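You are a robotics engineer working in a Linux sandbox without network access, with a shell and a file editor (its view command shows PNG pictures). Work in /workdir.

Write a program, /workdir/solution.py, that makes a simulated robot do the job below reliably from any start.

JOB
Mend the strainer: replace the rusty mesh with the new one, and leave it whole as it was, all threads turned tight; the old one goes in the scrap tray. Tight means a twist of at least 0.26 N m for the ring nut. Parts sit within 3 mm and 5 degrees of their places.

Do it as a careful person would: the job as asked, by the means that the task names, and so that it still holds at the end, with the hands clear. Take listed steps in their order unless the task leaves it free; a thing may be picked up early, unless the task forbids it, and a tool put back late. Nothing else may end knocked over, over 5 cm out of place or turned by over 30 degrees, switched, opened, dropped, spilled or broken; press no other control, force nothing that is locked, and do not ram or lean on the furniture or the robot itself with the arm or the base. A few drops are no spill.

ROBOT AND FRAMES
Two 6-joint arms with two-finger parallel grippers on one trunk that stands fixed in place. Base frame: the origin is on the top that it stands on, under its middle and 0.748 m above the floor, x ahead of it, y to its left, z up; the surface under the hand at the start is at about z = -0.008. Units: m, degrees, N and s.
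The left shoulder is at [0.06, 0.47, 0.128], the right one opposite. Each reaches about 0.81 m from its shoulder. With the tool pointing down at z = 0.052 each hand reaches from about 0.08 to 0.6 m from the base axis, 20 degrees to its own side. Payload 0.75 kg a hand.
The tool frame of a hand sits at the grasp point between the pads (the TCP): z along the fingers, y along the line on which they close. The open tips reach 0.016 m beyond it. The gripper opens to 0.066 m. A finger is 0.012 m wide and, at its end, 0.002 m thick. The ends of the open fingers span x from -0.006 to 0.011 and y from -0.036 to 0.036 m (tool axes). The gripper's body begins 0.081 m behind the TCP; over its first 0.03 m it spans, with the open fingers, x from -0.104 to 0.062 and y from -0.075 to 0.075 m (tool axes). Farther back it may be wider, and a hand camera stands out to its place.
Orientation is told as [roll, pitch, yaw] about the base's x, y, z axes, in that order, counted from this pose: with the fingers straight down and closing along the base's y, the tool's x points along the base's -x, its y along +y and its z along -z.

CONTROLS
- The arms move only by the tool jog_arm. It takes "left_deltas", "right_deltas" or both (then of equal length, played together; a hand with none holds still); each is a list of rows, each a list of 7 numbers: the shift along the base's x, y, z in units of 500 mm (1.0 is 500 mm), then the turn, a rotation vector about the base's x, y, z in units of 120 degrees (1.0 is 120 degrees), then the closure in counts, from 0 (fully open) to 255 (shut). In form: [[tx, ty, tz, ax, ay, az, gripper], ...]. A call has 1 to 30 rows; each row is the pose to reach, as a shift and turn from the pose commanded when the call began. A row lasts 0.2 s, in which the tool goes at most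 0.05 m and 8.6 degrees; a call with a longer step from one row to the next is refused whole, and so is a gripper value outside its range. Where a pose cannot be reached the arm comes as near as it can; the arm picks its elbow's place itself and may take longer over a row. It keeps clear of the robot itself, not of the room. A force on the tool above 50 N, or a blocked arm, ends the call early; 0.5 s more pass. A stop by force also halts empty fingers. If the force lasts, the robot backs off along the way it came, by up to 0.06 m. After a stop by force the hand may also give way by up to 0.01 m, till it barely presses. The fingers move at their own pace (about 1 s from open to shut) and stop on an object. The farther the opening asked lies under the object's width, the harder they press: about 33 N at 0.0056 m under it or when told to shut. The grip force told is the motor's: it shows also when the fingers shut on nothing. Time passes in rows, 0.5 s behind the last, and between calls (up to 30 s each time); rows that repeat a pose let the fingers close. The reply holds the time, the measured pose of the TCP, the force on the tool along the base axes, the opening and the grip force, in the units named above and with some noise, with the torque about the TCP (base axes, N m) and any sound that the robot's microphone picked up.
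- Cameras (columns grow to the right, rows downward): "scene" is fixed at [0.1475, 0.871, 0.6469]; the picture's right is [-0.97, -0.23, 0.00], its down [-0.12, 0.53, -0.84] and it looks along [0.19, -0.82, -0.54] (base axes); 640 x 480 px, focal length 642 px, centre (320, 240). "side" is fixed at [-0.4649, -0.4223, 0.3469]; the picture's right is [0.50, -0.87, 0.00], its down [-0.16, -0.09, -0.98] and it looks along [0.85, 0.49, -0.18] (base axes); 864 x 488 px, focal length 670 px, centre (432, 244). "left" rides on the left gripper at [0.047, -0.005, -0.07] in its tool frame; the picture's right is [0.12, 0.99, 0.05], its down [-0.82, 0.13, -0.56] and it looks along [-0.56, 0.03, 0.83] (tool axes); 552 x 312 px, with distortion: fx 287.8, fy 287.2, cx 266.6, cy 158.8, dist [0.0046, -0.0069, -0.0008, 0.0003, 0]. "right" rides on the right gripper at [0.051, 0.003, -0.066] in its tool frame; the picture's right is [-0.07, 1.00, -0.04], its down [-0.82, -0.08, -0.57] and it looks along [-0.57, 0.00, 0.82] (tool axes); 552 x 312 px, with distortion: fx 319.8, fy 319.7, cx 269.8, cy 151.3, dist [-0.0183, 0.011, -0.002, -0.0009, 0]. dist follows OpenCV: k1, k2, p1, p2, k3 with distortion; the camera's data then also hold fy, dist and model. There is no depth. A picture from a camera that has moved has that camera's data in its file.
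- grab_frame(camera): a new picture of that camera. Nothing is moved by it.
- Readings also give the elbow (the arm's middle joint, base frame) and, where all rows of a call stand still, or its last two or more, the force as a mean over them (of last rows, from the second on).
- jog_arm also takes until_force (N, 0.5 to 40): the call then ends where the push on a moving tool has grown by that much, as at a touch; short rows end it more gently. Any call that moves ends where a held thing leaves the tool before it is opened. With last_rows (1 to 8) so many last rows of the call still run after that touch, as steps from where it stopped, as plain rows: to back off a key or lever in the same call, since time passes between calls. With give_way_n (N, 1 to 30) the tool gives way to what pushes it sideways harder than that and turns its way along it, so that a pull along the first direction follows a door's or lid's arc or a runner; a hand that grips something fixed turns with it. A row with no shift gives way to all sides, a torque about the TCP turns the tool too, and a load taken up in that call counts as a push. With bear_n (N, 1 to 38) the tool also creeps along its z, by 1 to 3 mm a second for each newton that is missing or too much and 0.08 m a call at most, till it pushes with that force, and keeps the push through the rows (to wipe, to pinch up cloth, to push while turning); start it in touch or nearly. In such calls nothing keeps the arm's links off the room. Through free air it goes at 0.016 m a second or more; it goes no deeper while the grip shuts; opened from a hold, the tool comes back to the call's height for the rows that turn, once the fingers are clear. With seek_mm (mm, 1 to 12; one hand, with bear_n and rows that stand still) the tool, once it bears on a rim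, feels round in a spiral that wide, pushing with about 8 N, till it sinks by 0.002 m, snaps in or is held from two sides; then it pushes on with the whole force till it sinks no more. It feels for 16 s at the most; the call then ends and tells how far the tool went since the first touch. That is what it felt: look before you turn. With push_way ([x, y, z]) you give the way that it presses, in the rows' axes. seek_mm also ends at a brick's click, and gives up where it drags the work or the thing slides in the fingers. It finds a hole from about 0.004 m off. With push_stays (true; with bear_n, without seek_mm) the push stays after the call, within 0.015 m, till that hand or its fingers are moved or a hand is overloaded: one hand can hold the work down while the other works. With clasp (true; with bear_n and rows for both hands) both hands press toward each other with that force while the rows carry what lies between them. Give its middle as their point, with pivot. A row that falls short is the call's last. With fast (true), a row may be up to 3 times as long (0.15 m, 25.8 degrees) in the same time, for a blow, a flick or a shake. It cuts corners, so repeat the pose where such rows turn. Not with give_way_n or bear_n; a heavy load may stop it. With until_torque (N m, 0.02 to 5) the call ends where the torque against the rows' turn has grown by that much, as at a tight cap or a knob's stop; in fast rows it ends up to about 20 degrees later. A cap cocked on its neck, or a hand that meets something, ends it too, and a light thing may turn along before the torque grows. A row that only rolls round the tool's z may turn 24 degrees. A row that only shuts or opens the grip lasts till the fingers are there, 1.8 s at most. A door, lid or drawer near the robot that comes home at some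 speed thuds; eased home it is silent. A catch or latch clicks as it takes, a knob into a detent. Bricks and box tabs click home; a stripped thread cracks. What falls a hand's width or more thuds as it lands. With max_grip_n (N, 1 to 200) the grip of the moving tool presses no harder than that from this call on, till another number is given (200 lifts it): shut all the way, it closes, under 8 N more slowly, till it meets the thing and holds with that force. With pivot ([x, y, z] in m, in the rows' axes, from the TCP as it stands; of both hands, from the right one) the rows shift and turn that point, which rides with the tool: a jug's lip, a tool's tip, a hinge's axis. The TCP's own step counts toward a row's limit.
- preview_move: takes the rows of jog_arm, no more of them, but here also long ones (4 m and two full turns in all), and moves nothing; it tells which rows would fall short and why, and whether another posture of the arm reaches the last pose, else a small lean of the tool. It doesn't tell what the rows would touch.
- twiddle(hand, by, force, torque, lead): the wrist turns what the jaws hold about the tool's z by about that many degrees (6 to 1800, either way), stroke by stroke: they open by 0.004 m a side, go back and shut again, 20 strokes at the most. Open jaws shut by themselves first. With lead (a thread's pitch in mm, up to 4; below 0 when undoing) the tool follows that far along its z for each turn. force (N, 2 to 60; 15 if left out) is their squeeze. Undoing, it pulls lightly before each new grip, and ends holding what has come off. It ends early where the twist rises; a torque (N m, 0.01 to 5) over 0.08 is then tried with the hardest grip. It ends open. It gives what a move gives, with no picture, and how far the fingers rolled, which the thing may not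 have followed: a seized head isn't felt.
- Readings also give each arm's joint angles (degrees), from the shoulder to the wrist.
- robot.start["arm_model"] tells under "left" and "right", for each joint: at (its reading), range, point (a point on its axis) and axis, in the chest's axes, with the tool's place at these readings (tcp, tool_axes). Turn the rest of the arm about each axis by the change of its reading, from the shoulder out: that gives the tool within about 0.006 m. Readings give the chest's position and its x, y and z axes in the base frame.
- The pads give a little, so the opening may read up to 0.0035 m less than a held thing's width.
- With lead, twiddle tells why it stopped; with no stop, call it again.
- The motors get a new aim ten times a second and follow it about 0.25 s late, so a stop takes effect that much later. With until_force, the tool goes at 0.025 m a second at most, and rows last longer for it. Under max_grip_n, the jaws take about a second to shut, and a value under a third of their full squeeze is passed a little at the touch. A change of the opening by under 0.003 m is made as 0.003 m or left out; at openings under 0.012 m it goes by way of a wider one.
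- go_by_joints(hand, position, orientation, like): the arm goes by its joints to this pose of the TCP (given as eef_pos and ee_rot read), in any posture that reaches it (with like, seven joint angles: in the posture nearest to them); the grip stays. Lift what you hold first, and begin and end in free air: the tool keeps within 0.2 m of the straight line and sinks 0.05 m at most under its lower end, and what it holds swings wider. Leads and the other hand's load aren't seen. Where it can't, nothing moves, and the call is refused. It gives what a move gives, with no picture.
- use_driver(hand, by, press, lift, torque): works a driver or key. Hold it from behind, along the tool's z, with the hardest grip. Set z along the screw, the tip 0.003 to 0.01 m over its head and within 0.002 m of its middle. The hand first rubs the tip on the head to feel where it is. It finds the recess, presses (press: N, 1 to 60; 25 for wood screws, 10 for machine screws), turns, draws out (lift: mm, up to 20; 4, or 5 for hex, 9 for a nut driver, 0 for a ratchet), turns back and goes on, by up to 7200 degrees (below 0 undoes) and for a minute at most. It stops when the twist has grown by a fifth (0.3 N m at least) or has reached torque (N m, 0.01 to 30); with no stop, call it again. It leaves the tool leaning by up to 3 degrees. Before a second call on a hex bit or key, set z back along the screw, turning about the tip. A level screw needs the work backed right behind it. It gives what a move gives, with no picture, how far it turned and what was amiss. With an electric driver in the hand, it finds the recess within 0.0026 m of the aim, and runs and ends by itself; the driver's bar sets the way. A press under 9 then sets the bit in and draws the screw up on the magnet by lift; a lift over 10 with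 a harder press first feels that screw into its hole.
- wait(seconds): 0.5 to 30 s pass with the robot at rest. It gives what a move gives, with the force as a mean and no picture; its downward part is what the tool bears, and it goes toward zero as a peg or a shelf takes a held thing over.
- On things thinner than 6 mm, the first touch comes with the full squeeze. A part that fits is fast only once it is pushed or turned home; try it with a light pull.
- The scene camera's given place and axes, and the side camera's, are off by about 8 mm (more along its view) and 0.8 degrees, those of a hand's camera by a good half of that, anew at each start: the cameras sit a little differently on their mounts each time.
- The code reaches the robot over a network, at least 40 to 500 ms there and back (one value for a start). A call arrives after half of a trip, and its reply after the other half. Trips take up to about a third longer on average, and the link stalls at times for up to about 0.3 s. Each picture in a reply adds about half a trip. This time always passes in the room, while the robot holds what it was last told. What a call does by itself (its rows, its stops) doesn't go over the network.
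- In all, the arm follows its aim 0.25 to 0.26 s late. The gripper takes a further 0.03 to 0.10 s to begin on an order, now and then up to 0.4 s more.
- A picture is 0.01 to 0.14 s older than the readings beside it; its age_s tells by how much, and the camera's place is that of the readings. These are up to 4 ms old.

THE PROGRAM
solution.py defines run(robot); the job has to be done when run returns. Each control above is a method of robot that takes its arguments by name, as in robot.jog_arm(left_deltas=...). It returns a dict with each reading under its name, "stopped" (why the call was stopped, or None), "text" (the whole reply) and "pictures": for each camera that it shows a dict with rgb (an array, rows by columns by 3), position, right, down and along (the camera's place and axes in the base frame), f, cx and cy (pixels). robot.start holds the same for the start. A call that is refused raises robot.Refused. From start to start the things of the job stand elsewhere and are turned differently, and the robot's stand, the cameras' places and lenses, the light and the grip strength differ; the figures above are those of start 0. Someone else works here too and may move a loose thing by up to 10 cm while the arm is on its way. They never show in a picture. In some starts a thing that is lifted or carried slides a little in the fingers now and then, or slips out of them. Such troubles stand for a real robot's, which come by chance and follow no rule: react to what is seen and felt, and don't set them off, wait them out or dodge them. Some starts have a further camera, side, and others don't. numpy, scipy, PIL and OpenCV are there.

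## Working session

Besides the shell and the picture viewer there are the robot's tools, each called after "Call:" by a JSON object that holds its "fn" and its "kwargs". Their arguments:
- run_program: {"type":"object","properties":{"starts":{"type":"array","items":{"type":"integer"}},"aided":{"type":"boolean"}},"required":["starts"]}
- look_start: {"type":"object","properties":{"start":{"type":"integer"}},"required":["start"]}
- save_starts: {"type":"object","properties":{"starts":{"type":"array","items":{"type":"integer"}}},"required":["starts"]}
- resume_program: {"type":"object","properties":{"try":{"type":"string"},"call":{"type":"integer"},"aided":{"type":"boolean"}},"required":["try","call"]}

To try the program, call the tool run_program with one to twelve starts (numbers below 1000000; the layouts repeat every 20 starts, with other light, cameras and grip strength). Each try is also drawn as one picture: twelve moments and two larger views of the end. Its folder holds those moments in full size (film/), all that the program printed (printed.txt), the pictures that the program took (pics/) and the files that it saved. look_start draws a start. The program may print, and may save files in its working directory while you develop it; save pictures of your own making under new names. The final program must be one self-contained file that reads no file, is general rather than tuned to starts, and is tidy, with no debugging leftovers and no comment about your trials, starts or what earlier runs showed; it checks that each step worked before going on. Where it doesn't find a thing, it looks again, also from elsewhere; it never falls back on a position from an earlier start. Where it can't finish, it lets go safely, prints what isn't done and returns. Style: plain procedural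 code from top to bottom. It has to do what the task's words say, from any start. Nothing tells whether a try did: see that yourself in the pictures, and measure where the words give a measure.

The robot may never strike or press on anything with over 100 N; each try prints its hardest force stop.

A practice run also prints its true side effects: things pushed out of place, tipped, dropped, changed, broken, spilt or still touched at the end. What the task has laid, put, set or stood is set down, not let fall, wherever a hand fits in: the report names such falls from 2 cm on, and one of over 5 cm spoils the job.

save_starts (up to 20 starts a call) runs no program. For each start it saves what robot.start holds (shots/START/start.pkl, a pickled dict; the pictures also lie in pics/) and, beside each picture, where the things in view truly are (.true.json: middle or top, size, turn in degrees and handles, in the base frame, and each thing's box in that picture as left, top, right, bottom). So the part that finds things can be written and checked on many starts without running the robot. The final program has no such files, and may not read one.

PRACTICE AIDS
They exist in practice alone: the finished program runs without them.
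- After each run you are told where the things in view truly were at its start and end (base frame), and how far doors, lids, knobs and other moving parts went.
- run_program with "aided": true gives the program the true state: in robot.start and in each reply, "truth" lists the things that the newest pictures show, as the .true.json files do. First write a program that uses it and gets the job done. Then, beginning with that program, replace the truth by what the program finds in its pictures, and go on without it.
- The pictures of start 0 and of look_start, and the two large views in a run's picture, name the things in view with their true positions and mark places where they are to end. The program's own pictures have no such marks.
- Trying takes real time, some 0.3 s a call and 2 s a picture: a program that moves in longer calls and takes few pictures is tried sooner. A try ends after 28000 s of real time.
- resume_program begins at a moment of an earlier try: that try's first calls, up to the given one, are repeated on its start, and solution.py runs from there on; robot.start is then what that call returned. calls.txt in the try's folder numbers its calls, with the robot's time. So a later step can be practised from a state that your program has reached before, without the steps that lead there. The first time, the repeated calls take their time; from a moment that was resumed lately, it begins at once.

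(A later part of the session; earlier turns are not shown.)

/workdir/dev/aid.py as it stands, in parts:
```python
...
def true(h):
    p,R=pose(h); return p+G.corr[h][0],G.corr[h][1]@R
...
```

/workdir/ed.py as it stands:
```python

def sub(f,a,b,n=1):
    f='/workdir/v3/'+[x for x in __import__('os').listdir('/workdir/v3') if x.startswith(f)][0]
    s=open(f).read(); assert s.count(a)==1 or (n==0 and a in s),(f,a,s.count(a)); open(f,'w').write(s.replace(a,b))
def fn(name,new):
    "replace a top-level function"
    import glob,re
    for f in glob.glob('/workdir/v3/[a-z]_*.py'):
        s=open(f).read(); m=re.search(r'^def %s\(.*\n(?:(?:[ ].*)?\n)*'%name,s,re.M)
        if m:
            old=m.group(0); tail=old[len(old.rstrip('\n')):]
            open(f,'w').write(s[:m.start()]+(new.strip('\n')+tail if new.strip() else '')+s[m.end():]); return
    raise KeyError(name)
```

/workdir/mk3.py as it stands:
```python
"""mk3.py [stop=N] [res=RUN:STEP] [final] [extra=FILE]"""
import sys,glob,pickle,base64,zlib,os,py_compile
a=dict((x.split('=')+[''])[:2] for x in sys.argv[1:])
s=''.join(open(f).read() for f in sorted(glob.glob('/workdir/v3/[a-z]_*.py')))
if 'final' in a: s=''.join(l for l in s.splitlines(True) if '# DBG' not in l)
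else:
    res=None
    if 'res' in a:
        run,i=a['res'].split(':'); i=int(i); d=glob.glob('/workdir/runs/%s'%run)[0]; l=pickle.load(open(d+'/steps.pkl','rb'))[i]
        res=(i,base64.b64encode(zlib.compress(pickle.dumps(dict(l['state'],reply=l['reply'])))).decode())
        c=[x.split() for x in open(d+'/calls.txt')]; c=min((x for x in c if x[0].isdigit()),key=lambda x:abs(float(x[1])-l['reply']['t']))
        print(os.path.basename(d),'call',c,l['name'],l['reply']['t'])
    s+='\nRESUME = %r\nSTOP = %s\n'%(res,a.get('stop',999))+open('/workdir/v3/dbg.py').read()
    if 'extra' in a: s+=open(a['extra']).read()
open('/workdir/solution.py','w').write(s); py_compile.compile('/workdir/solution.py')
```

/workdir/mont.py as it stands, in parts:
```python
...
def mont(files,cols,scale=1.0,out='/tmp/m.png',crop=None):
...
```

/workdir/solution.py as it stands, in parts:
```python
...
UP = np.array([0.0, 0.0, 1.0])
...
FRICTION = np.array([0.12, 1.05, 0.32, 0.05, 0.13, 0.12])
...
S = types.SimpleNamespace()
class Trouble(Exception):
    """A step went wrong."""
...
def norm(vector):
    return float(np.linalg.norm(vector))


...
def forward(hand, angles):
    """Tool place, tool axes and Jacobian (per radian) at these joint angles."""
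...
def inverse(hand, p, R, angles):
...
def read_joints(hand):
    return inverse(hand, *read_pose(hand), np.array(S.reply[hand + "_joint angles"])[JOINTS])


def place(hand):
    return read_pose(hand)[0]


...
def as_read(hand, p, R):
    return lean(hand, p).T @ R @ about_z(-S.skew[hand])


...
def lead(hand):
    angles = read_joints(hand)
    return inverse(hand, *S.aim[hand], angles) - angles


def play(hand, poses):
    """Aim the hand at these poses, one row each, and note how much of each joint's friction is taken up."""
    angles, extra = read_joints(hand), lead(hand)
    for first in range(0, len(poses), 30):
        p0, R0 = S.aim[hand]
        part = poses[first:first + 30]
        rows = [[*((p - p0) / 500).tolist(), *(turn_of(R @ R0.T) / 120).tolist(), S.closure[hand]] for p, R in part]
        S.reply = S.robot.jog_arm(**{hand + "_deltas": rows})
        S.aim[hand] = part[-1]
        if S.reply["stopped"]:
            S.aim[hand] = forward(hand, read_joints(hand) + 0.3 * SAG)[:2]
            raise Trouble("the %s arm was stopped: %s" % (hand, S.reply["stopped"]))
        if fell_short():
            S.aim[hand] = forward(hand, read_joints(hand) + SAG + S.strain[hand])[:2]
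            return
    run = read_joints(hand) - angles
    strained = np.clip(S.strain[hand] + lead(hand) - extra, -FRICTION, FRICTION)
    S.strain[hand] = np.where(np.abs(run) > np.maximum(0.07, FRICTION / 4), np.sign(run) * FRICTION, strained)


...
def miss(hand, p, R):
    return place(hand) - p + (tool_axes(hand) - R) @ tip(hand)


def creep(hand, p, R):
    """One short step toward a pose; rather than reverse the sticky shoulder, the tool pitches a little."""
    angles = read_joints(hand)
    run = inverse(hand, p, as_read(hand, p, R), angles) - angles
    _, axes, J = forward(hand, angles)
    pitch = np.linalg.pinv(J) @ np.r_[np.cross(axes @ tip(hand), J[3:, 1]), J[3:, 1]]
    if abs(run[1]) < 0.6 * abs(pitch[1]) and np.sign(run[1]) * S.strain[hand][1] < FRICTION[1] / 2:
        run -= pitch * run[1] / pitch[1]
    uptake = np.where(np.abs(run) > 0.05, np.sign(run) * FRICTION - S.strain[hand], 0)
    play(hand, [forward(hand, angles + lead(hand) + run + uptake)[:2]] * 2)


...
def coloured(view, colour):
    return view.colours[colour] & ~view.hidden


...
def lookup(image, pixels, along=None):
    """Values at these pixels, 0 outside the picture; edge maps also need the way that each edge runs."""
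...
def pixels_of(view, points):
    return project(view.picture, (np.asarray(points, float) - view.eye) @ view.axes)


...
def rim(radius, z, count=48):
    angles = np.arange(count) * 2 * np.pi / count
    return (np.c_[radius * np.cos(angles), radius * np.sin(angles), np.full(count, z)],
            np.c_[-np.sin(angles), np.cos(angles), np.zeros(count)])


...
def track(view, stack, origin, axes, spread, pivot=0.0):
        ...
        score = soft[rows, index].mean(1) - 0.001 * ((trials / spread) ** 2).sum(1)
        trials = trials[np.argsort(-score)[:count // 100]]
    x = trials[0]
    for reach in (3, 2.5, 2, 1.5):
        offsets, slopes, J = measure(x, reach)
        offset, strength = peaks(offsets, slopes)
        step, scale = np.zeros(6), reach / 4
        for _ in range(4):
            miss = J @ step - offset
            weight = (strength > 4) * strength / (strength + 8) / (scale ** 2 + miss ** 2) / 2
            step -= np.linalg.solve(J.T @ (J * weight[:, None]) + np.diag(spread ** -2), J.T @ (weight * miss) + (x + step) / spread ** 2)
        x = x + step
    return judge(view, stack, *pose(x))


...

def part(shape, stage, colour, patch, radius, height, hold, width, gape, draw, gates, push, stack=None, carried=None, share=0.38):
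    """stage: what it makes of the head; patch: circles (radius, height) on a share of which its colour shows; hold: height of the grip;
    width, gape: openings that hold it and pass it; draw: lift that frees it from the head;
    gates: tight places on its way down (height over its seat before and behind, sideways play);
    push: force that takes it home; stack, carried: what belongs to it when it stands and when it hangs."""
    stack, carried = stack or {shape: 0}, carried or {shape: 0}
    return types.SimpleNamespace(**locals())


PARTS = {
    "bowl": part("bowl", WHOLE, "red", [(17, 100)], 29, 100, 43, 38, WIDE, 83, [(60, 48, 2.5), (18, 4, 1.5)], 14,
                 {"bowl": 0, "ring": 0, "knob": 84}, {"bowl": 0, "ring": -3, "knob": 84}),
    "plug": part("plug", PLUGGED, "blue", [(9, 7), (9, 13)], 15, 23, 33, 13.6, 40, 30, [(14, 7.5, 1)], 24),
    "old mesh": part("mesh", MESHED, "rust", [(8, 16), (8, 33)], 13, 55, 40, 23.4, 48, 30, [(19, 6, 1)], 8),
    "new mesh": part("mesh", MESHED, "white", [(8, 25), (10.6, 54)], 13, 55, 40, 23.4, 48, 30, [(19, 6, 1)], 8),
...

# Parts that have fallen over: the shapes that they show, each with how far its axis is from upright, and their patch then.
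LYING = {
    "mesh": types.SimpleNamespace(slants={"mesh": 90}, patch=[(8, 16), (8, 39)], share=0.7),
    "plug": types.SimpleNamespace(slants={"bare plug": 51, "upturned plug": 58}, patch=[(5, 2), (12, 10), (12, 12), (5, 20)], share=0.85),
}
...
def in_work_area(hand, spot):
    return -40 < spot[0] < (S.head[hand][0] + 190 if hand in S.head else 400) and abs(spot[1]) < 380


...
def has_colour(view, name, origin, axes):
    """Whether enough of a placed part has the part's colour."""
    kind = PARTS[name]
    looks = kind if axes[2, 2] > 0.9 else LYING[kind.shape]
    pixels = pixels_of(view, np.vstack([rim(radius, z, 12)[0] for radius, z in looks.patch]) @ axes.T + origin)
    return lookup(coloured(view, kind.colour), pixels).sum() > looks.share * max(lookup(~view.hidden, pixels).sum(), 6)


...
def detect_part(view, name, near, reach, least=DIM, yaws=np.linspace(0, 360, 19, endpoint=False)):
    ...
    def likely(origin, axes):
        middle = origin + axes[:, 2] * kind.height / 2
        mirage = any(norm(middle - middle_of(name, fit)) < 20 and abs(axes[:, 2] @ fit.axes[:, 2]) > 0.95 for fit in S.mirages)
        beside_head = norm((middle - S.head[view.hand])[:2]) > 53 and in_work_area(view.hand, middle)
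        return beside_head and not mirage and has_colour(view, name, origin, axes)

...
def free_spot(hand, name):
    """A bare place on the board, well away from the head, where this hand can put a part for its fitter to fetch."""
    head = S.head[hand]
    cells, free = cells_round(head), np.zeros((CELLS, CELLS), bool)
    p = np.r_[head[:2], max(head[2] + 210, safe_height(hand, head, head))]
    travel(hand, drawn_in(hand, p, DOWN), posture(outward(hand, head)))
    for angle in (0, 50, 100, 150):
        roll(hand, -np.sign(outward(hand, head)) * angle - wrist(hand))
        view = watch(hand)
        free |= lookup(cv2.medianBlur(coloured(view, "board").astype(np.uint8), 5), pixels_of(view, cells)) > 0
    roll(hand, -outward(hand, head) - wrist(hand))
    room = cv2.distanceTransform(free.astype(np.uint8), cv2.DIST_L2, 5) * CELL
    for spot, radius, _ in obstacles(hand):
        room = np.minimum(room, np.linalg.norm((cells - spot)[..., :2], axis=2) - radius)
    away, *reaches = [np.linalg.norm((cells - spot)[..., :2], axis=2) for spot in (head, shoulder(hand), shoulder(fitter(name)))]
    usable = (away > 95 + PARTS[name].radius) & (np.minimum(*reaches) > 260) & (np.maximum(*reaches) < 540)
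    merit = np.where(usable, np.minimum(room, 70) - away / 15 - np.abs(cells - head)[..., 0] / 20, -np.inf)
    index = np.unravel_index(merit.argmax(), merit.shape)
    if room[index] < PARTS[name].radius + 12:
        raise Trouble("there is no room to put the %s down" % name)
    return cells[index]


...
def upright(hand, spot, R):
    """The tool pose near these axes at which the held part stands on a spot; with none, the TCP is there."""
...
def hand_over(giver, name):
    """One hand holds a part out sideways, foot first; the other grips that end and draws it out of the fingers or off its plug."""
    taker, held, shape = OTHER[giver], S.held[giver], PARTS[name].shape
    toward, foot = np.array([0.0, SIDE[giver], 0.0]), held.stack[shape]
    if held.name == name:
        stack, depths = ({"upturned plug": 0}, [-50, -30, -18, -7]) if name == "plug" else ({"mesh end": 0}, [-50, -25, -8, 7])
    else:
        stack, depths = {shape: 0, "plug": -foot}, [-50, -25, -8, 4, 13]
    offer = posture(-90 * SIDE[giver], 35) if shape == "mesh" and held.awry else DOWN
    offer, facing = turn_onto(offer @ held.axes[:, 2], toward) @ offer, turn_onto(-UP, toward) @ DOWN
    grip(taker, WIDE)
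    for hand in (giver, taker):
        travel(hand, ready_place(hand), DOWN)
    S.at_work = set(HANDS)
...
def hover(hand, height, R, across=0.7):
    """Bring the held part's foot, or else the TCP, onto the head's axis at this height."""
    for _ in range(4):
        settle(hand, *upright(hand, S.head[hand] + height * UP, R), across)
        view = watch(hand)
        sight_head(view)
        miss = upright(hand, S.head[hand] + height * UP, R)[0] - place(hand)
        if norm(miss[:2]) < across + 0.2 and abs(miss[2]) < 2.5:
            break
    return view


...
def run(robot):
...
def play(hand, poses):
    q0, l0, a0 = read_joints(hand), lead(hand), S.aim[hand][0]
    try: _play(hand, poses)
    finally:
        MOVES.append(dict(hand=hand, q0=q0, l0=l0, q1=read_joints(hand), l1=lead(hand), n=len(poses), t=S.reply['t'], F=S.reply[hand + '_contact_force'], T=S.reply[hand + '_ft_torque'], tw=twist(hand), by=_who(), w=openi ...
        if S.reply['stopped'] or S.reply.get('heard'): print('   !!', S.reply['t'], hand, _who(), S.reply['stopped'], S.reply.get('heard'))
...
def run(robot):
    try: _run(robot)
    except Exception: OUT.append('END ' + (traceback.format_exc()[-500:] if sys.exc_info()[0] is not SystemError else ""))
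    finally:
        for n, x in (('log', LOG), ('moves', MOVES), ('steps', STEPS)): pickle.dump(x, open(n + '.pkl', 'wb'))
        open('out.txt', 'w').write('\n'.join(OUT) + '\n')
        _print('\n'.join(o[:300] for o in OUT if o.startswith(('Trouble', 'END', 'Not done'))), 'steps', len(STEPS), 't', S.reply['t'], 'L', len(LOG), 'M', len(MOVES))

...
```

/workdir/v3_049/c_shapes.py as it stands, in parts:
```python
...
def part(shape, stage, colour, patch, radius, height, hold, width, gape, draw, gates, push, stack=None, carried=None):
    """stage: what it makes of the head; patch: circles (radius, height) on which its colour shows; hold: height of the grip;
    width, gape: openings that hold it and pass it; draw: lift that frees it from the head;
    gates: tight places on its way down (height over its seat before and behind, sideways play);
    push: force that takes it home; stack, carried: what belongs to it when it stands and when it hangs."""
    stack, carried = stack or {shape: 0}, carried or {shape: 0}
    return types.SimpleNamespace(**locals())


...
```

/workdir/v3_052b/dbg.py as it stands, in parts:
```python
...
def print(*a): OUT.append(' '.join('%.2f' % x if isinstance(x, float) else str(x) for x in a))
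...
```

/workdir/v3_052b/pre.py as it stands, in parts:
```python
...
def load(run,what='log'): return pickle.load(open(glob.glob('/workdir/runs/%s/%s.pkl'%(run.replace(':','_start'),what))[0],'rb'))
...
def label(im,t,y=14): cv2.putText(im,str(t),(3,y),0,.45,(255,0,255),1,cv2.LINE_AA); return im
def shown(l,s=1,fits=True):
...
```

Call:
{"fn": "run_program", "kwargs": {"starts": [321,325,327,331,334,338], "aided": true}}

```text
start 321: the program ran to its end; ended at 1207 s after 502 calls; force stops 0; side effects: none; picture: runs/054_start321/film.png
truly, at the start (base frame, m): new mesh middle [0.253, -0.095, 0.035], turned 156.0 degrees; swirl plug middle [0.211, 0.106, 0.112], turned -94.0 degrees; strainer bowl middle [0.211, 0.106, 0.105], turned -94.0 degrees; ring nut middle [0.211, 0.106, 0.064], turned -94.0 degrees; drain knob middle [0.211, 0.106, 0.149], turned -94.0 degrees; rusty mesh middle [0.211, 0.106, 0.081], turned -94.0 degrees; scrap top [0.361, -0.063, 0.012], turned 101.0 degrees; strainer head middle [0.211, 0.106, 0.038], turned -94.0 degrees; strainer board middle [0.282, 0.099, 0.004], turned -79.0 degrees; strainer leaflet middle [0.529, 0.331, 0.132], turned -85.0 degrees; scrap tray middle [0.361, -0.063, 0.019], turned 101.0 degrees
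truly, at the end (base frame, m): new mesh middle [0.253, -0.095, 0.035], turned 156.0 degrees; swirl plug middle [0.161, 0.111, 0.019], turned -20.0 degrees; strainer bowl middle [0.223, 0.268, 0.055], turned -142.0 degrees; ring nut middle [0.224, 0.268, 0.017], turned -80.0 degrees; drain knob middle [0.223, 0.268, 0.099], turned -142.0 degrees; rusty mesh middle [0.359, -0.067, 0.039], turned 146.0 degrees; scrap top [0.361, -0.063, 0.012], turned 101.0 degrees; strainer head middle [0.219, 0.103, 0.038], turned -92.0 degrees; strainer board middle [0.282, 0.1, 0.004], turned -79.0 degrees; strainer leaflet middle [0.529, 0.331, 0.132], turned -85.0 degrees; scrap tray middle [0.361, -0.063, 0.019], turned 101.0 degrees
Trouble: the plug is nowhere to be seen.
Trouble: the plug is nowhere to be seen.
Trouble: the plug is nowhere to be seen.
Trouble: the plug is nowhere to be seen.
Trouble: the fingers missed the plug.
Trouble: the plug is nowhere to be seen.
Not done plug (array([161., 111.,  19.]), 121, None) steps 6 t 1206.8 L 152 M 344

start 325: the program ran to its end; ended at 562 s after 360 calls; force stops 0; side effects: wf swirl is still touched; picture: runs/054_start325/film.png
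truly, at the start (base frame, m): new mesh middle [0.122, -0.185, 0.028], turned 155.0 degrees; swirl plug middle [0.2, 0.042, 0.105], turned -102.0 degrees; strainer bowl middle [0.2, 0.042, 0.098], turned -102.0 degrees; ring nut middle [0.2, 0.042, 0.057], turned -102.0 degrees; drain knob middle [0.2, 0.042, 0.142], turned -102.0 degrees; rusty mesh middle [0.2, 0.042, 0.074], turned -102.0 degrees; scrap top [0.28, -0.145, 0.005], turned 17.0 degrees; strainer head middle [0.2, 0.042, 0.031], turned -102.0 degrees; scrap tray middle [0.28, -0.145, 0.012], turned 17.0 degrees; strainer board middle [0.263, 0.028, -0.003], turned -102.0 degrees; strainer leaflet middle [0.584, 0.165, 0.125], turned -106.0 degrees; teal t-shirt middle [0.506, -0.204, 0.025], its own corners (two of the hem, then the upper outer ends) [[0.585, -0.216, -0.006], [0.512, -0.209, -0.006], [0.479, -0.097, -0.006], [0.543, -0.291, -0.006]], the middle of its top edge [0.429, -0.163, -0.002], 20% lying open
truly, at the end (base frame, m): new mesh middle [0.121, -0.184, 0.028], turned 155.0 degrees; swirl plug middle [0.043, -0.038, 0.005], turned -130.0 degrees; strainer bowl middle [0.213, 0.196, 0.048], turned -137.0 degrees; ring nut middle [0.214, 0.195, 0.01], turned -94.0 degrees; drain knob middle [0.213, 0.196, 0.092], turned -137.0 degrees; rusty mesh middle [0.28, -0.136, 0.032], turned 159.0 degrees; scrap top [0.279, -0.144, 0.005], turned 17.0 degrees; strainer head middle [0.195, 0.049, 0.031], turned -100.0 degrees; scrap tray middle [0.279, -0.144, 0.012], turned 17.0 degrees; strainer board middle [0.263, 0.029, -0.003], turned -102.0 degrees; folded teal t-shirt middle [0.41, -0.473, 0.028], turned 78.0 degrees; folded teal t-shirt middle [0.409, -0.468, 0.007], turned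 77.0 degrees; linen tray middle [0.41, -0.47, -0.001], turned 78.0 degrees; teal t-shirt middle [0.506, -0.204, 0.025], its own corners (two of the hem, then the upper outer ends) [[0.585, -0.216, -0.006], [0.512, -0.209, -0.006], [0.479, -0.097, -0.006], [0.543, -0.291, -0.006]], the middle of its top edge [0.429, -0.163, -0.002], 20% lying open
Trouble: the hand does not get at the lying plug.
Trouble: the hand does not get at the lying plug.
Trouble: the hand does not get at the lying plug.
Trouble: the hand does not get at the lying plug.
Trouble: the hand does not get at the lying plug.
Trouble: the hand does not get at the lying plug.
Not done plug (array([ 43., -38.,   5.]), 51, None) steps 6 t 561.4 L 83 M 271

start 327: the program ran to its end; ended at 841 s after 486 calls; force stops 0; side effects: none; picture: runs/054_start327/film.png
truly, at the start (base frame, m): new mesh middle [0.131, -0.065, 0.033], turned -40.0 degrees; swirl plug middle [0.205, 0.088, 0.11], turned -102.0 degrees; strainer bowl middle [0.205, 0.088, 0.103], turned -102.0 degrees; ring nut middle [0.205, 0.088, 0.062], turned -102.0 degrees; drain knob middle [0.205, 0.088, 0.147], turned -102.0 degrees; rusty mesh middle [0.205, 0.088, 0.079], turned -102.0 degrees; scrap top [0.311, -0.107, 0.01], turned 92.0 degrees; strainer leaflet middle [0.534, 0.332, 0.13], turned -91.0 degrees; strainer head middle [0.205, 0.088, 0.036], turned -102.0 degrees; strainer board middle [0.259, 0.076, 0.002], turned -91.0 degrees; folded teal t-shirt middle [0.504, -0.385, 0.033], turned 90.0 degrees; folded teal t-shirt middle [0.503, -0.38, 0.012], turned 89.0 degrees; linen tray middle [0.504, -0.382, 0.004], turned 89.0 degrees
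truly, at the end (base frame, m): new mesh middle [0.131, -0.065, 0.033], turned -40.0 degrees; swirl plug middle [-0.062, 0.384, 0.009], turned -34.0 degrees; strainer bowl middle [0.2, 0.238, 0.053], turned -133.0 degrees; ring nut middle [0.2, 0.237, 0.015], turned -80.0 degrees; drain knob middle [0.2, 0.238, 0.097], turned -133.0 degrees; rusty mesh middle [0.318, -0.1, 0.037], turned 158.0 degrees; scrap top [0.311, -0.107, 0.01], turned 92.0 degrees; strainer head middle [0.202, 0.092, 0.036], turned -103.0 degrees; strainer board middle [0.259, 0.076, 0.002], turned -91.0 degrees; scrap tray middle [0.311, -0.107, 0.017], turned 92.0 degrees; folded teal t-shirt middle [0.504, -0.385, 0.033], turned 90.0 degrees; folded teal t-shirt middle [0.503, -0.38, 0.012], turned 89.0 degrees; linen tray middle [0.504, -0.382, 0.004], turned 89.0 degrees
Trouble: the hand does not get at the lying plug.
Trouble: the hand does not get at the lying plug.
Trouble: the hand does not get at the lying plug.
Trouble: the hand does not get at the lying plug.
Trouble: the hand does not get at the lying plug.
Trouble: the hand does not get at the lying plug.
Trouble: the hand does not get at the lying plug.
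Trouble: the hand does not get at the lying plug.
Not done plug (array([-62., 384.,   9.]), 121, None) steps 9 t 840.8 L 110 M 365

start 331: the program ran to its end; ended at 696 s after 529 calls; force stops 0; side effects: wf swirl is still touched; picture: runs/054_start331/film.png
truly, at the start (base frame, m): new mesh middle [0.111, -0.169, 0.03], turned 177.0 degrees; swirl plug middle [0.207, -0.016, 0.106], turned -88.0 degrees; strainer bowl middle [0.207, -0.016, 0.1], turned -88.0 degrees; ring nut middle [0.207, -0.016, 0.058], turned -88.0 degrees; drain knob middle [0.207, -0.016, 0.143], turned -88.0 degrees; rusty mesh middle [0.207, -0.016, 0.076], turned -88.0 degrees; scrap top [0.28, -0.202, 0.006], turned 89.0 degrees; strainer head middle [0.207, -0.016, 0.032], turned -88.0 degrees; scrap tray middle [0.28, -0.202, 0.013], turned 89.0 degrees; strainer board middle [0.258, -0.019, -0.002], turned -101.0 degrees; teal t-shirt middle [0.506, -0.245, 0.026], its own corners (two of the hem, then the upper outer ends) [[0.585, -0.256, -0.005], [0.512, -0.25, -0.005], [0.477, -0.139, -0.005], [0.545, -0.331, -0.005]], the middle of its top edge [0.428, -0.207, -0.001], 20% lying open; strainer leaflet middle [0.591, 0.085, 0.127], turned -102.0 degrees; folded teal t-shirt middle [0.415, -0.517, 0.029], turned 80.0 degrees; folded teal t-shirt middle [0.415, -0.511, 0.008], turned 78.0 degrees; linen tray middle [0.416, -0.514, 0.0], turned 79.0 degrees
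truly, at the end (base frame, m): new mesh middle [0.111, -0.17, 0.03], turned 177.0 degrees; swirl plug middle [0.208, -0.019, 0.195], turned -82.0 degrees; strainer bowl middle [0.324, -0.06, 0.05], turned -60.0 degrees; ring nut middle [0.324, -0.059, 0.012], turned -4.0 degrees; drain knob middle [0.324, -0.06, 0.093], turned -55.0 degrees; rusty mesh middle [0.284, -0.193, 0.034], turned 156.0 degrees; scrap top [0.28, -0.202, 0.006], turned 89.0 degrees; strainer head middle [0.208, -0.02, 0.032], turned -90.0 degrees; strainer board middle [0.258, -0.02, -0.002], turned -101.0 degrees; scrap tray middle [0.28, -0.202, 0.013], turned 89.0 degrees; strainer leaflet middle [0.591, 0.085, 0.127], turned -102.0 degrees; teal t-shirt middle [0.506, -0.245, 0.026], its own corners (two of the hem, then the upper outer ends) [[0.585, -0.256, -0.005], [0.512, -0.25, -0.005], [0.477, -0.139, -0.005], [0.545, -0.331, -0.005]], the middle of its top edge [0.428, -0.207, -0.001], 20% lying open
Trouble: the fingers missed the plug.
Trouble: the fingers missed the plug.
Trouble: the fingers missed the plug.
Trouble: there is no room to put the plug down.
Trouble: there is no room to put the plug down.
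Trouble: there is no room to put the plug down.
Not done plug (array([206., -20., 195.]), 0, None) steps 6 t 696.1 L 112 M 411

start 334: the program ran to its end; ended at 377 s after 265 calls; force stops 0; side effects: none; picture: runs/054_start334/film.png
truly, at the start (base frame, m): new mesh middle [0.189, -0.121, 0.029], turned -48.0 degrees; swirl plug middle [0.288, -0.043, 0.105], turned -100.0 degrees; strainer bowl middle [0.288, -0.043, 0.099], turned -100.0 degrees; ring nut middle [0.288, -0.043, 0.058], turned -100.0 degrees; drain knob middle [0.288, -0.043, 0.143], turned -100.0 degrees; rusty mesh middle [0.288, -0.043, 0.075], turned -100.0 degrees; scrap top [0.384, -0.211, 0.005], turned 159.0 degrees; strainer head middle [0.288, -0.043, 0.031], turned -100.0 degrees; scrap tray middle [0.384, -0.211, 0.012], turned 159.0 degrees; strainer board middle [0.343, -0.019, -0.003], turned -93.0 degrees; teal t-shirt middle [0.619, -0.209, 0.025], its own corners (two of the hem, then the upper outer ends) [[0.698, -0.209, -0.005], [0.626, -0.213, -0.005], [0.576, -0.108, -0.006], [0.669, -0.289, -0.006]], the middle of its top edge [0.537, -0.182, -0.002], 20% lying open; folded teal t-shirt middle [0.566, -0.491, 0.028], turned 87.0 degrees; folded teal t-shirt middle [0.565, -0.485, 0.007], turned 86.0 degrees; linen tray middle [0.566, -0.488, -0.001], turned 87.0 degrees; strainer leaflet middle [0.657, 0.209, 0.126], turned -94.0 degrees
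truly, at the end (base frame, m): new mesh middle [0.188, -0.122, 0.029], turned -48.0 degrees; swirl plug middle [0.295, 0.08, 0.016], turned -124.0 degrees; strainer bowl middle [0.247, -0.194, 0.049], turned 25.0 degrees; ring nut middle [0.247, -0.194, 0.011], turned 73.0 degrees; drain knob middle [0.247, -0.194, 0.093], turned 25.0 degrees; rusty mesh middle [0.382, -0.207, 0.033], turned 53.0 degrees; scrap top [0.383, -0.211, 0.005], turned 159.0 degrees; scrap tray middle [0.383, -0.211, 0.012], turned 159.0 degrees; strainer head middle [0.278, -0.048, 0.031], turned -92.0 degrees; strainer board middle [0.342, -0.02, -0.003], turned -93.0 degrees; folded teal t-shirt middle [0.566, -0.491, 0.028], turned 87.0 degrees
END ~~~~~^^^^^^^^^^^^
  File "solution.py", line 237, in glide
    play(hand, poses[1:] + poses[-1:])
    ~~~~^^^^^^^^^^^^^^^^^^^^^^^^^^^^^^
  File "solution.py", line 1937, in play
    try: _play(hand, poses)
         ~~~~~^^^^^^^^^^^^^
  File "solution.py", line 206, in play
    raise Trouble("the steps 5 t 377.1 L 56 M 209

start 338: the program ran to its end; ended at 2093 s after 797 calls; force stops 0; side effects: none; picture: runs/054_start338/film.png
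truly, at the start (base frame, m): new mesh middle [0.184, -0.182, 0.028], turned -75.0 degrees; swirl plug middle [0.217, 0.047, 0.104], turned -85.0 degrees; strainer bowl middle [0.217, 0.047, 0.098], turned -85.0 degrees; ring nut middle [0.217, 0.047, 0.057], turned -85.0 degrees; drain knob middle [0.217, 0.047, 0.141], turned -85.0 degrees; rusty mesh middle [0.217, 0.047, 0.074], turned -85.0 degrees; scrap top [0.336, -0.107, 0.004], turned -130.0 degrees; scrap tray middle [0.336, -0.107, 0.011], turned -130.0 degrees; strainer head middle [0.217, 0.047, 0.03], turned -85.0 degrees; strainer board middle [0.273, 0.041, -0.004], turned -87.0 degrees; teal t-shirt middle [0.568, -0.12, 0.024], its own corners (two of the hem, then the upper outer ends) [[0.646, -0.112, -0.006], [0.575, -0.123, -0.007], [0.514, -0.024, -0.007], [0.626, -0.194, -0.007]], the middle of its top edge [0.483, -0.101, -0.003], 20% lying open; strainer leaflet middle [0.544, 0.291, 0.125], turned -86.0 degrees; folded teal t-shirt middle [0.544, -0.405, 0.027], turned 93.0 degrees; folded teal t-shirt middle [0.542, -0.4, 0.006], turned 92.0 degrees; linen tray middle [0.543, -0.402, -0.002], turned 93.0 degrees
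truly, at the end (base frame, m): new mesh middle [0.184, -0.181, 0.028], turned -75.0 degrees; swirl plug middle [0.054, 0.029, 0.004], turned 153.0 degrees; strainer bowl middle [0.22, 0.209, 0.048], turned -124.0 degrees; ring nut middle [0.22, 0.209, 0.01], turned -78.0 degrees; drain knob middle [0.22, 0.209, 0.091], turned -114.0 degrees; rusty mesh middle [0.338, -0.1, 0.032], turned 141.0 degrees; scrap top [0.336, -0.106, 0.004], turned -130.0 degrees; strainer head middle [0.222, 0.057, 0.03], turned -78.0 degrees; strainer board middle [0.273, 0.042, -0.004], turned -87.0 degrees; scrap tray middle [0.336, -0.106, 0.011], turned -130.0 degrees; folded teal t-shirt middle [0.544, -0.405, 0.027], turned 93.0 degrees; folded teal t-shirt middle [0.542, -0.4, 0.006], turned 92.0 degrees; linen tray middle [0.543, -0.402, -0.002], turned 93.0 degrees
Trouble: the plug stood upside down.
Trouble: the fingers missed the plug.
Trouble: the fingers missed the plug.
Trouble: the fingers missed the plug.
Trouble: the plug is nowhere to be seen.
Trouble: the plug is nowhere to be seen.
Trouble: the plug is nowhere to be seen.
Trouble: the plug is nowhere to be seen.
Trouble: the plug is nowhere to be seen.
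Trouble: the hand does not get at the lying plug.
Not done plug (array([54., 29.,  4.]), 122, None) steps 7 t 2092.6 L 239 M 547
```

```bash
cd /workdir; for s in 321 327 331 334 338; do echo == $s; sed -n '/#4 scrap/,$p' runs/054_start$s/out.txt | grep -v '^confirm' | cut -c1-170 | head -42; done
```

```text
== 321
#4 scrap t 384.70 L 59 M 196
DROP plug [129.1 134.4  97.2]
#5 fetch plug t 427.70 L 64 M 218
Trouble: the plug is nowhere to be seen.
Trouble: the plug is nowhere to be seen.
Trouble: the plug is nowhere to be seen.
Trouble: the plug is nowhere to be seen.
lying plug [159.1 119.1  17.5] -102.29 35 15 28.25
last 0.13 bare plug [ 2.4  0.3 16.5]
   !! 1062.40 left fetch/take/find_standing/take_lying/grip/nudge stopped in row 2 (left hand): the held thing left the tool; the commanded pose is now the measured one N
Trouble: the fingers missed the plug.
Trouble: the plug is nowhere to be seen.
Not done plug (array([161., 111.,  19.]), 121, None)
== 327
#4 scrap t 372.10 L 51 M 224
DROP plug [143.4 219.3 136.3]
   !! 411.20 left cycles/drop/grip/nudge None thud
#5 fetch plug t 413.00 L 56 M 247
lying plug [171.9 149.1  16.5] -106.20 25 0 36.72
Trouble: the hand does not get at the lying plug.
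lying plug [171.8 149.6  16. ] -94.06 25 15 33.04
Trouble: the hand does not get at the lying plug.
GOT plug (array([168., 152.,  49.]), 8, None) 13.30 475.70
DROP plug [142.8 202.2 137.3]
   !! 485.00 left cycles/drop/grip/nudge None thud
#6 fetch plug t 486.90 L 68 M 283
GOT plug (array([123.,  52.,  45.]), 1, None) 13.50 527.00
DROP plug [194.  214.7 135.3]
#7 fetch plug t 536.80 L 76 M 305
GOT plug (array([123.,  52.,  45.]), 1, None) 13.30 540.30
DROP plug [183.  114.5 120.1]
#8 fetch plug t 550.70 L 76 M 310
lying plug [  3.6 -58.   14.5] -5.91 35 0 52.79
Trouble: the hand does not get at the lying plug.
lying plug [  5.  -67.7  13.3] -14.24 35 0 54.26
Trouble: the hand does not get at the lying plug.
lying plug [  1.8 -41.   15. ] 27.64 35 -15 54.82
Trouble: the hand does not get at the lying plug.
lying plug [ -7.3 -46.8  14.3] -143.15 35 -15 65.07
Trouble: the hand does not get at the lying plug.
lying plug [  2.4 -41.6  14.5] 26.42 35 -15 51.71
Trouble: the hand does not get at the lying plug.
lying plug [  0.2 -40.5  14.2] 24.54 35 -15 48.61
Trouble: the hand does not get at the lying plug.
Not done plug (array([-62., 384.,   9.]), 121, None)
== 331
#4 scrap t 372.80 L 54 M 240
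DROP plug [259.8 184.2 117.5]
   !! 406.40 left cycles/drop/grip/nudge None thud
#5 fetch plug t 408.20 L 59 M 260
lying plug [320.8 170.6  10.7] 167.55 25 0 11.01
last 0.39 upturned plug [-1.6 -0.9 22.8]
SLID plug [-4.2 -0.3 -1.8]
apart -50 0.28 [-15.4   3.1  42.1]
apart -30 0.31 [ 5.9  0.4 27. ]
apart -18 0.26 [ 2.1  1.1 17.7]
apart -7 0.28 [4.9 0.5 8.6]
Trouble: the fingers missed the plug.
apart -50 0.31 [-8.2  1.7 39.3]
apart -50 0.32 [-16.7   0.7  51.5]
apart -30 0.31 [ 7.3  1.2 20.6]
apart -30 0.26 [ 1.9 -0.2 30.2]
apart -18 0.25 [-5.   0.5 23.4]
apart -18 0.25 [ 0.1  0.7 18.6]
apart -7 0.24 [1.9 0.1 3.1]
Trouble: the fingers missed the plug.
apart -50 0.29 [-10.    1.5  42.3]
apart -50 0.28 [-15.5   1.1  52.2]
apart -30 0.32 [ 1.1  2.1 27.4]
apart -18 0.30 [-0.6 -0.2 15.6]
apart -7 0.28 [5.8 2.2 0.5]
apart -7 0.26 [-5.5 -5.7 12.1]
apart -7 0.23 [1.8 0.4 5.4]
Trouble: the fingers missed the plug.
apart -50 0.29 [-7.2  1.7 39.7]
apart -50 0.28 [-19.8  -1.5  55. ]
apart -30 0.33 [ 2.8  1.5 26. ]
apart -18 0.30 [5.8 0.7 9.9]
apart -18 0.26 [ 0.1 -1.4 18.2]
apart -7 0.23 [0.6 0.6 6.5]
Trouble: there is no room to put the plug down.
Trouble: there is no room to put the plug down.
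Trouble: there is no room to put the plug down.
Not done plug (array([206., -20., 195.]), 0, None)
== 334
#4 scrap t 343.30 L 51 M 191
   !! 377.10 left cycles/drop/travel/glide stopped in row 7 (left hand): the held thing left the tool; the commanded pose is now the measured one thud
END ~~~~~^^^^^^^^^^^^
  File "solution.py", line 237, in glide
    play(hand, poses[1:] + poses[-1:])
    ~~~~^^^^^^^^^^^^^^^^^^^^^^^^^^^^^^
  File "solution.py", line 1937, in play
    try: _play(hand, poses)
         ~~~~~^^^^^^^^^^^^^
  File "solution.py", line 206, in play
    raise Trouble("the %s arm was stopped: %s" % (hand, S.reply["stopped"]))
<run_path>.Trouble: the left arm was stopped: stopped in row 7 (left hand): the held thing left the tool; the commanded pose is now the measured one

== 338
#4 scrap t 439.30 L 53 M 203
DROP plug [273.7 152.9 131.6]
   !! 489.60 left cycles/drop/grip/nudge None thud
#5 fetch plug t 491.70 L 58 M 226
SLID plug [-5.7  0.6  4.3]
Trouble: the plug stood upside down.
apart -50 0.30 [-10.9   0.2  44.8]
apart -30 0.30 [ 0.3 -0.  29.6]
apart -18 0.30 [ 0.4  0.8 17.8]
apart -7 0.27 [0.8 0.9 7.3]
Trouble: the fingers missed the plug.
apart -50 0.31 [-12.5   0.7  44.8]
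apart -30 0.30 [ 0.8 -0.6 29.4]
apart -18 0.28 [-0.6 -0.4 17.2]
apart -7 0.27 [3.8 2.4 4.9]
Trouble: the fingers missed the plug.
apart -50 0.31 [-11.3  -0.7  46.4]
apart -30 0.30 [ 1.2 -0.3 27.9]
apart -18 0.29 [ 1.3  1.6 18.8]
apart -7 0.25 [0.8 1.2 6.9]
Trouble: the fingers missed the plug.
apart -50 0.31 [-11.7  -0.7  46.3]
apart -30 0.29 [ 1.2 -0.5 29.1]
apart -18 0.27 [-0.3 -0.1 17.4]
apart -7 0.28 [3.4 2.  3.1]
apart -7 0.26 [ 5.7 -8.5  6.7]
GOT plug (array([156., -33.,  38.]), 1, None) 13.40 840.40
DROP plug [146.1  77.9  96.5]
#6 fetch plug t 851.30 L 105 M 373
Trouble: the plug is nowhere to be seen.
Trouble: the plug is nowhere to be seen.
Trouble: the plug is nowhere to be seen.
Trouble: the plug is nowhere to be seen.
Trouble: the plug is nowhere to be seen.
lying plug [57.7 35.6 10.1] -7.59 25 -15 55.42
Trouble: the hand does not get at the lying plug.
Not done plug (array([54., 29.,  4.]), 122, None)
```

```bash
cd /workdir; python3 - <<'E'
exec(open('/workdir/v3/pre.py').read())
ims=[]
for r in ('054:331','054:338'):
    M=load(r,'moves'); L=load(r); st=load(r,'steps')
    for i,m in enumerate(M):
        if i>st[5]['move'] and 'hand_over/seize' in m['by']: print(r,i,m['hand'],m['w'],m['F'])
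    for i,l in enumerate(L):
        if i>st[5]['look'] and 'reach_for_offer' in l['tag'] and 'reach_for_offer' not in L[i+1]['tag']: ims.append(label(shown(L[i],1)[20:260,120:420],i))
mont(ims,4)
E
```

```text
054:331 300 right 26.5 [-1.0, -4.7, 1.9]
054:331 301 right 40.5 [-0.3, -3.2, 0.0]
054:331 328 right 26.700000000000003 [-0.8, -0.8, 1.6]
054:331 329 right 40.7 [0.4, -1.2, 1.7]
054:331 362 right 26.700000000000003 [0.6, 0.9, 1.6]
054:331 363 right 40.7 [0.3, 1.0, 1.6]
054:331 385 right 13.6 [-2.2, -5.6, 0.0]
054:338 265 right 27.0 [-0.6, 0.9, -0.4]
054:338 266 right 40.2 [0.3, 1.2, -3.1]
054:338 288 right 27.0 [-1.4, -5.2, -0.2]
054:338 289 right 40.2 [-1.8, -2.9, -1.3]
054:338 306 right 27.0 [0.1, -3.9, 0.7]
054:338 307 right 40.2 [-0.1, -3.2, 1.6]
054:338 329 right 13.6 [-0.7, -0.8, -0.4]
```

View /tmp/m.png

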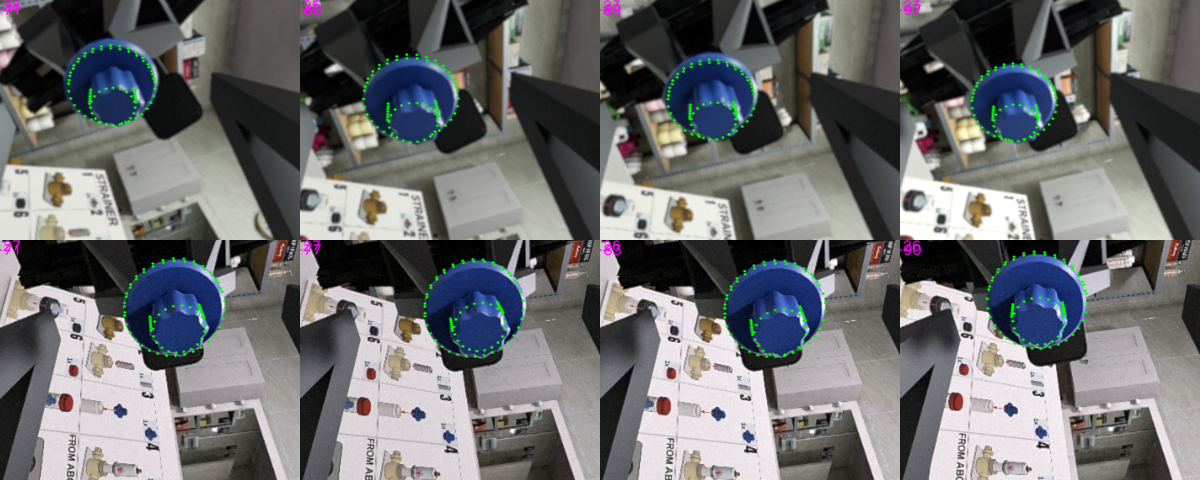

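```bash
cd /workdir; python3 - <<'E'
from ed import *
sub('f_','[-50, -30, -18, -7])','[-50, -30, -18, -10])')
sub('e_','''        beside_head = norm((middle - S.head[view.hand])[:2]) > 53 and in_work_area(view.hand, middle)
        return beside_head and not mirage and has_colour(view, name, origin, axes)''','''        in_the_open = min(norm((middle - S.head[view.hand])[:2]), norm(middle[:2]) - 15) > 53 and in_work_area(view.hand, middle)
        return in_the_open and not mirage and has_colour(view, name, origin, axes)''')
sub('e_','''    usable = (away > 95 + PARTS[name].radius) & (np.minimum(*reaches) > 260) & (np.maximum(*reaches) < 540)
    merit = np.where(usable, np.minimum(room, 70) - away / 15 - np.abs(cells - head)[..., 0] / 20, -np.inf)
    index = np.unravel_index(merit.argmax(), merit.shape)
    if room[index] < PARTS[name].radius + 12:
        raise Trouble("there is no room to put the %s down" % name)
    return cells[index]''','''    radius, merit = PARTS[name].radius, np.minimum(room, 70) - away / 15 - np.abs(cells - head)[..., 0] / 20
    for gap, reach in ((95, 540), (70, 560)):
        usable = (room > radius + 12) & (away > gap + radius) & (np.minimum(*reaches) > 260) & (np.maximum(*reaches) < reach)
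        if usable.any():
            return cells[usable][merit[usable].argmax()]
    raise Trouble("there is no room to put the %s down" % name)''')
E
python3 - <<'E'
import glob,json
import numpy as np
d=[]
for f in sorted(glob.glob('/workdir/shots/*/pics/000_scene.true.json')):
    t=json.load(open(f)); t=t if isinstance(t,list) else t.get('things',t)
    for x in t:
        if x['name']=='new mesh': d.append((round(1000*float(np.hypot(*x['centre'][:2]))),f.split('/')[3]))
print(len(d),sorted(d)[:12])
E
python3 mk3.py final; wc solution.py; awk 'length>150' solution.py | wc -l
```

```text
61 [(92, '32'), (93, '112'), (101, '12'), (112, '9'), (113, '29'), (127, '113'), (127, '13'), (127, '33'), (141, '109'), (145, '116'), (145, '16'), (145, '36')]
 1886 11267 83388 solution.py
0
```

```bash
cd /workdir; python3 - <<'E'
from ed import *
sub('e_','norm(middle[:2]) - 15) > 53','norm(middle[:2])) > 53')
E
python3 mk3.py final; cat > lint.py <<'E'
import ast,collections,builtins
src=open('/workdir/solution.py').read(); t=ast.parse(src)
loads=collections.Counter(n.id for n in ast.walk(t) if isinstance(n,ast.Name) and isinstance(n.ctx,ast.Load))
top=set()
for n in t.body:
    if isinstance(n,(ast.FunctionDef,ast.ClassDef)): top.add(n.name)
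    elif isinstance(n,ast.Assign): top|={x.id for g in n.targets for x in ast.walk(g) if isinstance(x,ast.Name)}
    elif isinstance(n,(ast.Import,ast.ImportFrom)): top|={a.asname or a.name for a in n.names}
print('unused top',[n for n in top if not loads[n]])
for f in t.body:
    if isinstance(f,ast.FunctionDef):
        st={x.id for x in ast.walk(f) if isinstance(x,ast.Name) and isinstance(x.ctx,ast.Store)}|{x.arg for x in ast.walk(f) if isinstance(x,ast.arg)}|{x.name for x in ast.walk(f) if isinstance(x,(ast.FunctionDef,ast.ExceptHandler)) and x is not f and x.name}
        ld={x.id for x in ast.walk(f) if isinstance(x,ast.Name) and isinstance(x.ctx,ast.Load)}
        if st-ld-{'_'} and f.name!='part': print('unused',f.name,st-ld-{'_'})
        if ld-st-top-set(dir(builtins)): print('undefined',f.name,ld-st-top-set(dir(builtins)))
        if st&top: print('shadows',f.name,st&top)
at=collections.Counter((n.attr,type(n.ctx).__name__) for n in ast.walk(t) if isinstance(n,ast.Attribute))
print('attrs never read',[a for a,c in at if c=='Store' and not at[a,'Load']])
# defaults never overridden
calls=collections.defaultdict(list)
for n in ast.walk(t):
    if isinstance(n,ast.Call) and isinstance(n.func,ast.Name): calls[n.func.id].append(n)
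for f in t.body:
    if isinstance(f,ast.FunctionDef):
        a=f.args.args
        for i in range(len(a)-len(f.args.defaults),len(a)):
            given=[len(c.args)>i or any(k.arg==a[i].arg for k in c.keywords) or any(isinstance(x,ast.Starred) for x in c.args) for c in calls[f.name]]
            if not any(given): print('default never overridden',f.name,a[i].arg)
E
python3 lint.py
```

```text
unused top []
shadows play {'run', 'part'}
shadows glide {'part'}
shadows creep {'run'}
shadows roll {'part'}
shadows track {'miss'}
shadows hover {'miss'}
attrs never read []
default never overridden part share
```

```bash
cd /workdir; python3 - <<'E'
from ed import *
sub('c_','def part(shape, stage, colour, patch, radius, height, hold, width, gape, draw, gates, push, stack=None, carried=None, share=0.38):','def describe(shape, stage, colour, patch, radius, height, hold, width, gape, draw, gates, push, stack=None, carried=None):')
sub('c_','circles (radius, height) on a share of which its colour shows','circles (radius, height) on which its colour shows')
sub('c_',': part("',': describe("',0)
sub('c_','''                 {"bowl": 0, "ring": 0''','''                     {"bowl": 0, "ring": 0''')
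sub('c_','''# Parts that have fallen over: the shapes that they show, each with how far its axis is from upright, and their patch then.''','''# Parts that have fallen over: the shapes that they show, each with how far its axis is from upright,
# their patch then, and the share of it that has to have their colour.''')
sub('e_','''    looks = kind if axes[2, 2] > 0.9 else LYING[kind.shape]
    pixels = pixels_of(view, np.vstack([rim(radius, z, 12)[0] for radius, z in looks.patch]) @ axes.T + origin)
    return lookup(coloured(view, kind.colour), pixels).sum() > looks.share * max(lookup(~view.hidden, pixels).sum(), 6)''','''    patch, share = (kind.patch, 0.38) if axes[2, 2] > 0.9 else (LYING[kind.shape].patch, LYING[kind.shape].share)
    pixels = pixels_of(view, np.vstack([rim(radius, z, 12)[0] for radius, z in patch]) @ axes.T + origin)
    return lookup(coloured(view, kind.colour), pixels).sum() > share * max(lookup(~view.hidden, pixels).sum(), 6)''')
sub('a_','''    run = read_joints(hand) - angles
    strained = np.clip(S.strain[hand] + lead(hand) - extra, -FRICTION, FRICTION)
    S.strain[hand] = np.where(np.abs(run) > np.maximum(0.07, FRICTION / 4), np.sign(run) * FRICTION, strained)''','''    moved = read_joints(hand) - angles
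    strained = np.clip(S.strain[hand] + lead(hand) - extra, -FRICTION, FRICTION)
    S.strain[hand] = np.where(np.abs(moved) > np.maximum(0.07, FRICTION / 4), np.sign(moved) * FRICTION, strained)''')
sub('a_','''    run = inverse(hand, p, as_read(hand, p, R), angles) - angles''','''    step = inverse(hand, p, as_read(hand, p, R), angles) - angles''')
sub('a_','''    if abs(run[1]) < 0.6 * abs(pitch[1]) and np.sign(run[1]) * S.strain[hand][1] < FRICTION[1] / 2:
        run -= pitch * run[1] / pitch[1]
    uptake = np.where(np.abs(run) > 0.05, np.sign(run) * FRICTION - S.strain[hand], 0)
    play(hand, [forward(hand, angles + lead(hand) + run + uptake)[:2]] * 2)''','''    if abs(step[1]) < 0.6 * abs(pitch[1]) and np.sign(step[1]) * S.strain[hand][1] < FRICTION[1] / 2:
        step -= pitch * step[1] / pitch[1]
    uptake = np.where(np.abs(step) > 0.05, np.sign(step) * FRICTION - S.strain[hand], 0)
    play(hand, [forward(hand, angles + lead(hand) + step + uptake)[:2]] * 2)''')
sub('b_','''            miss = J @ step - offset
            weight = (strength > 4) * strength / (strength + 8) / (scale ** 2 + miss ** 2) / 2
            step -= np.linalg.solve(J.T @ (J * weight[:, None]) + np.diag(spread ** -2), J.T @ (weight * miss) + (x + step) / spread ** 2)''','''            error = J @ step - offset
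            weight = (strength > 4) * strength / (strength + 8) / (scale ** 2 + error ** 2) / 2
            step -= np.linalg.solve(J.T @ (J * weight[:, None]) + np.diag(spread ** -2), J.T @ (weight * error) + (x + step) / spread ** 2)''')
sub('f_','''        miss = upright(hand, S.head[hand] + height * UP, R)[0] - place(hand)
        if norm(miss[:2]) < across + 0.2 and abs(miss[2]) < 2.5:''','''        off = upright(hand, S.head[hand] + height * UP, R)[0] - place(hand)
        if norm(off[:2]) < across + 0.2 and abs(off[2]) < 2.5:''')
E
python3 mk3.py final; python3 lint.py; cp -r v3 v3_055; cp solution.py final_055.py; grep -c DBG solution.py
```

```text
unused top ['run']
unused describe {'gape', 'width', 'hold', 'patch', 'height', 'gates', 'push', 'colour', 'stage', 'draw', 'radius'}
attrs never read []
0
```

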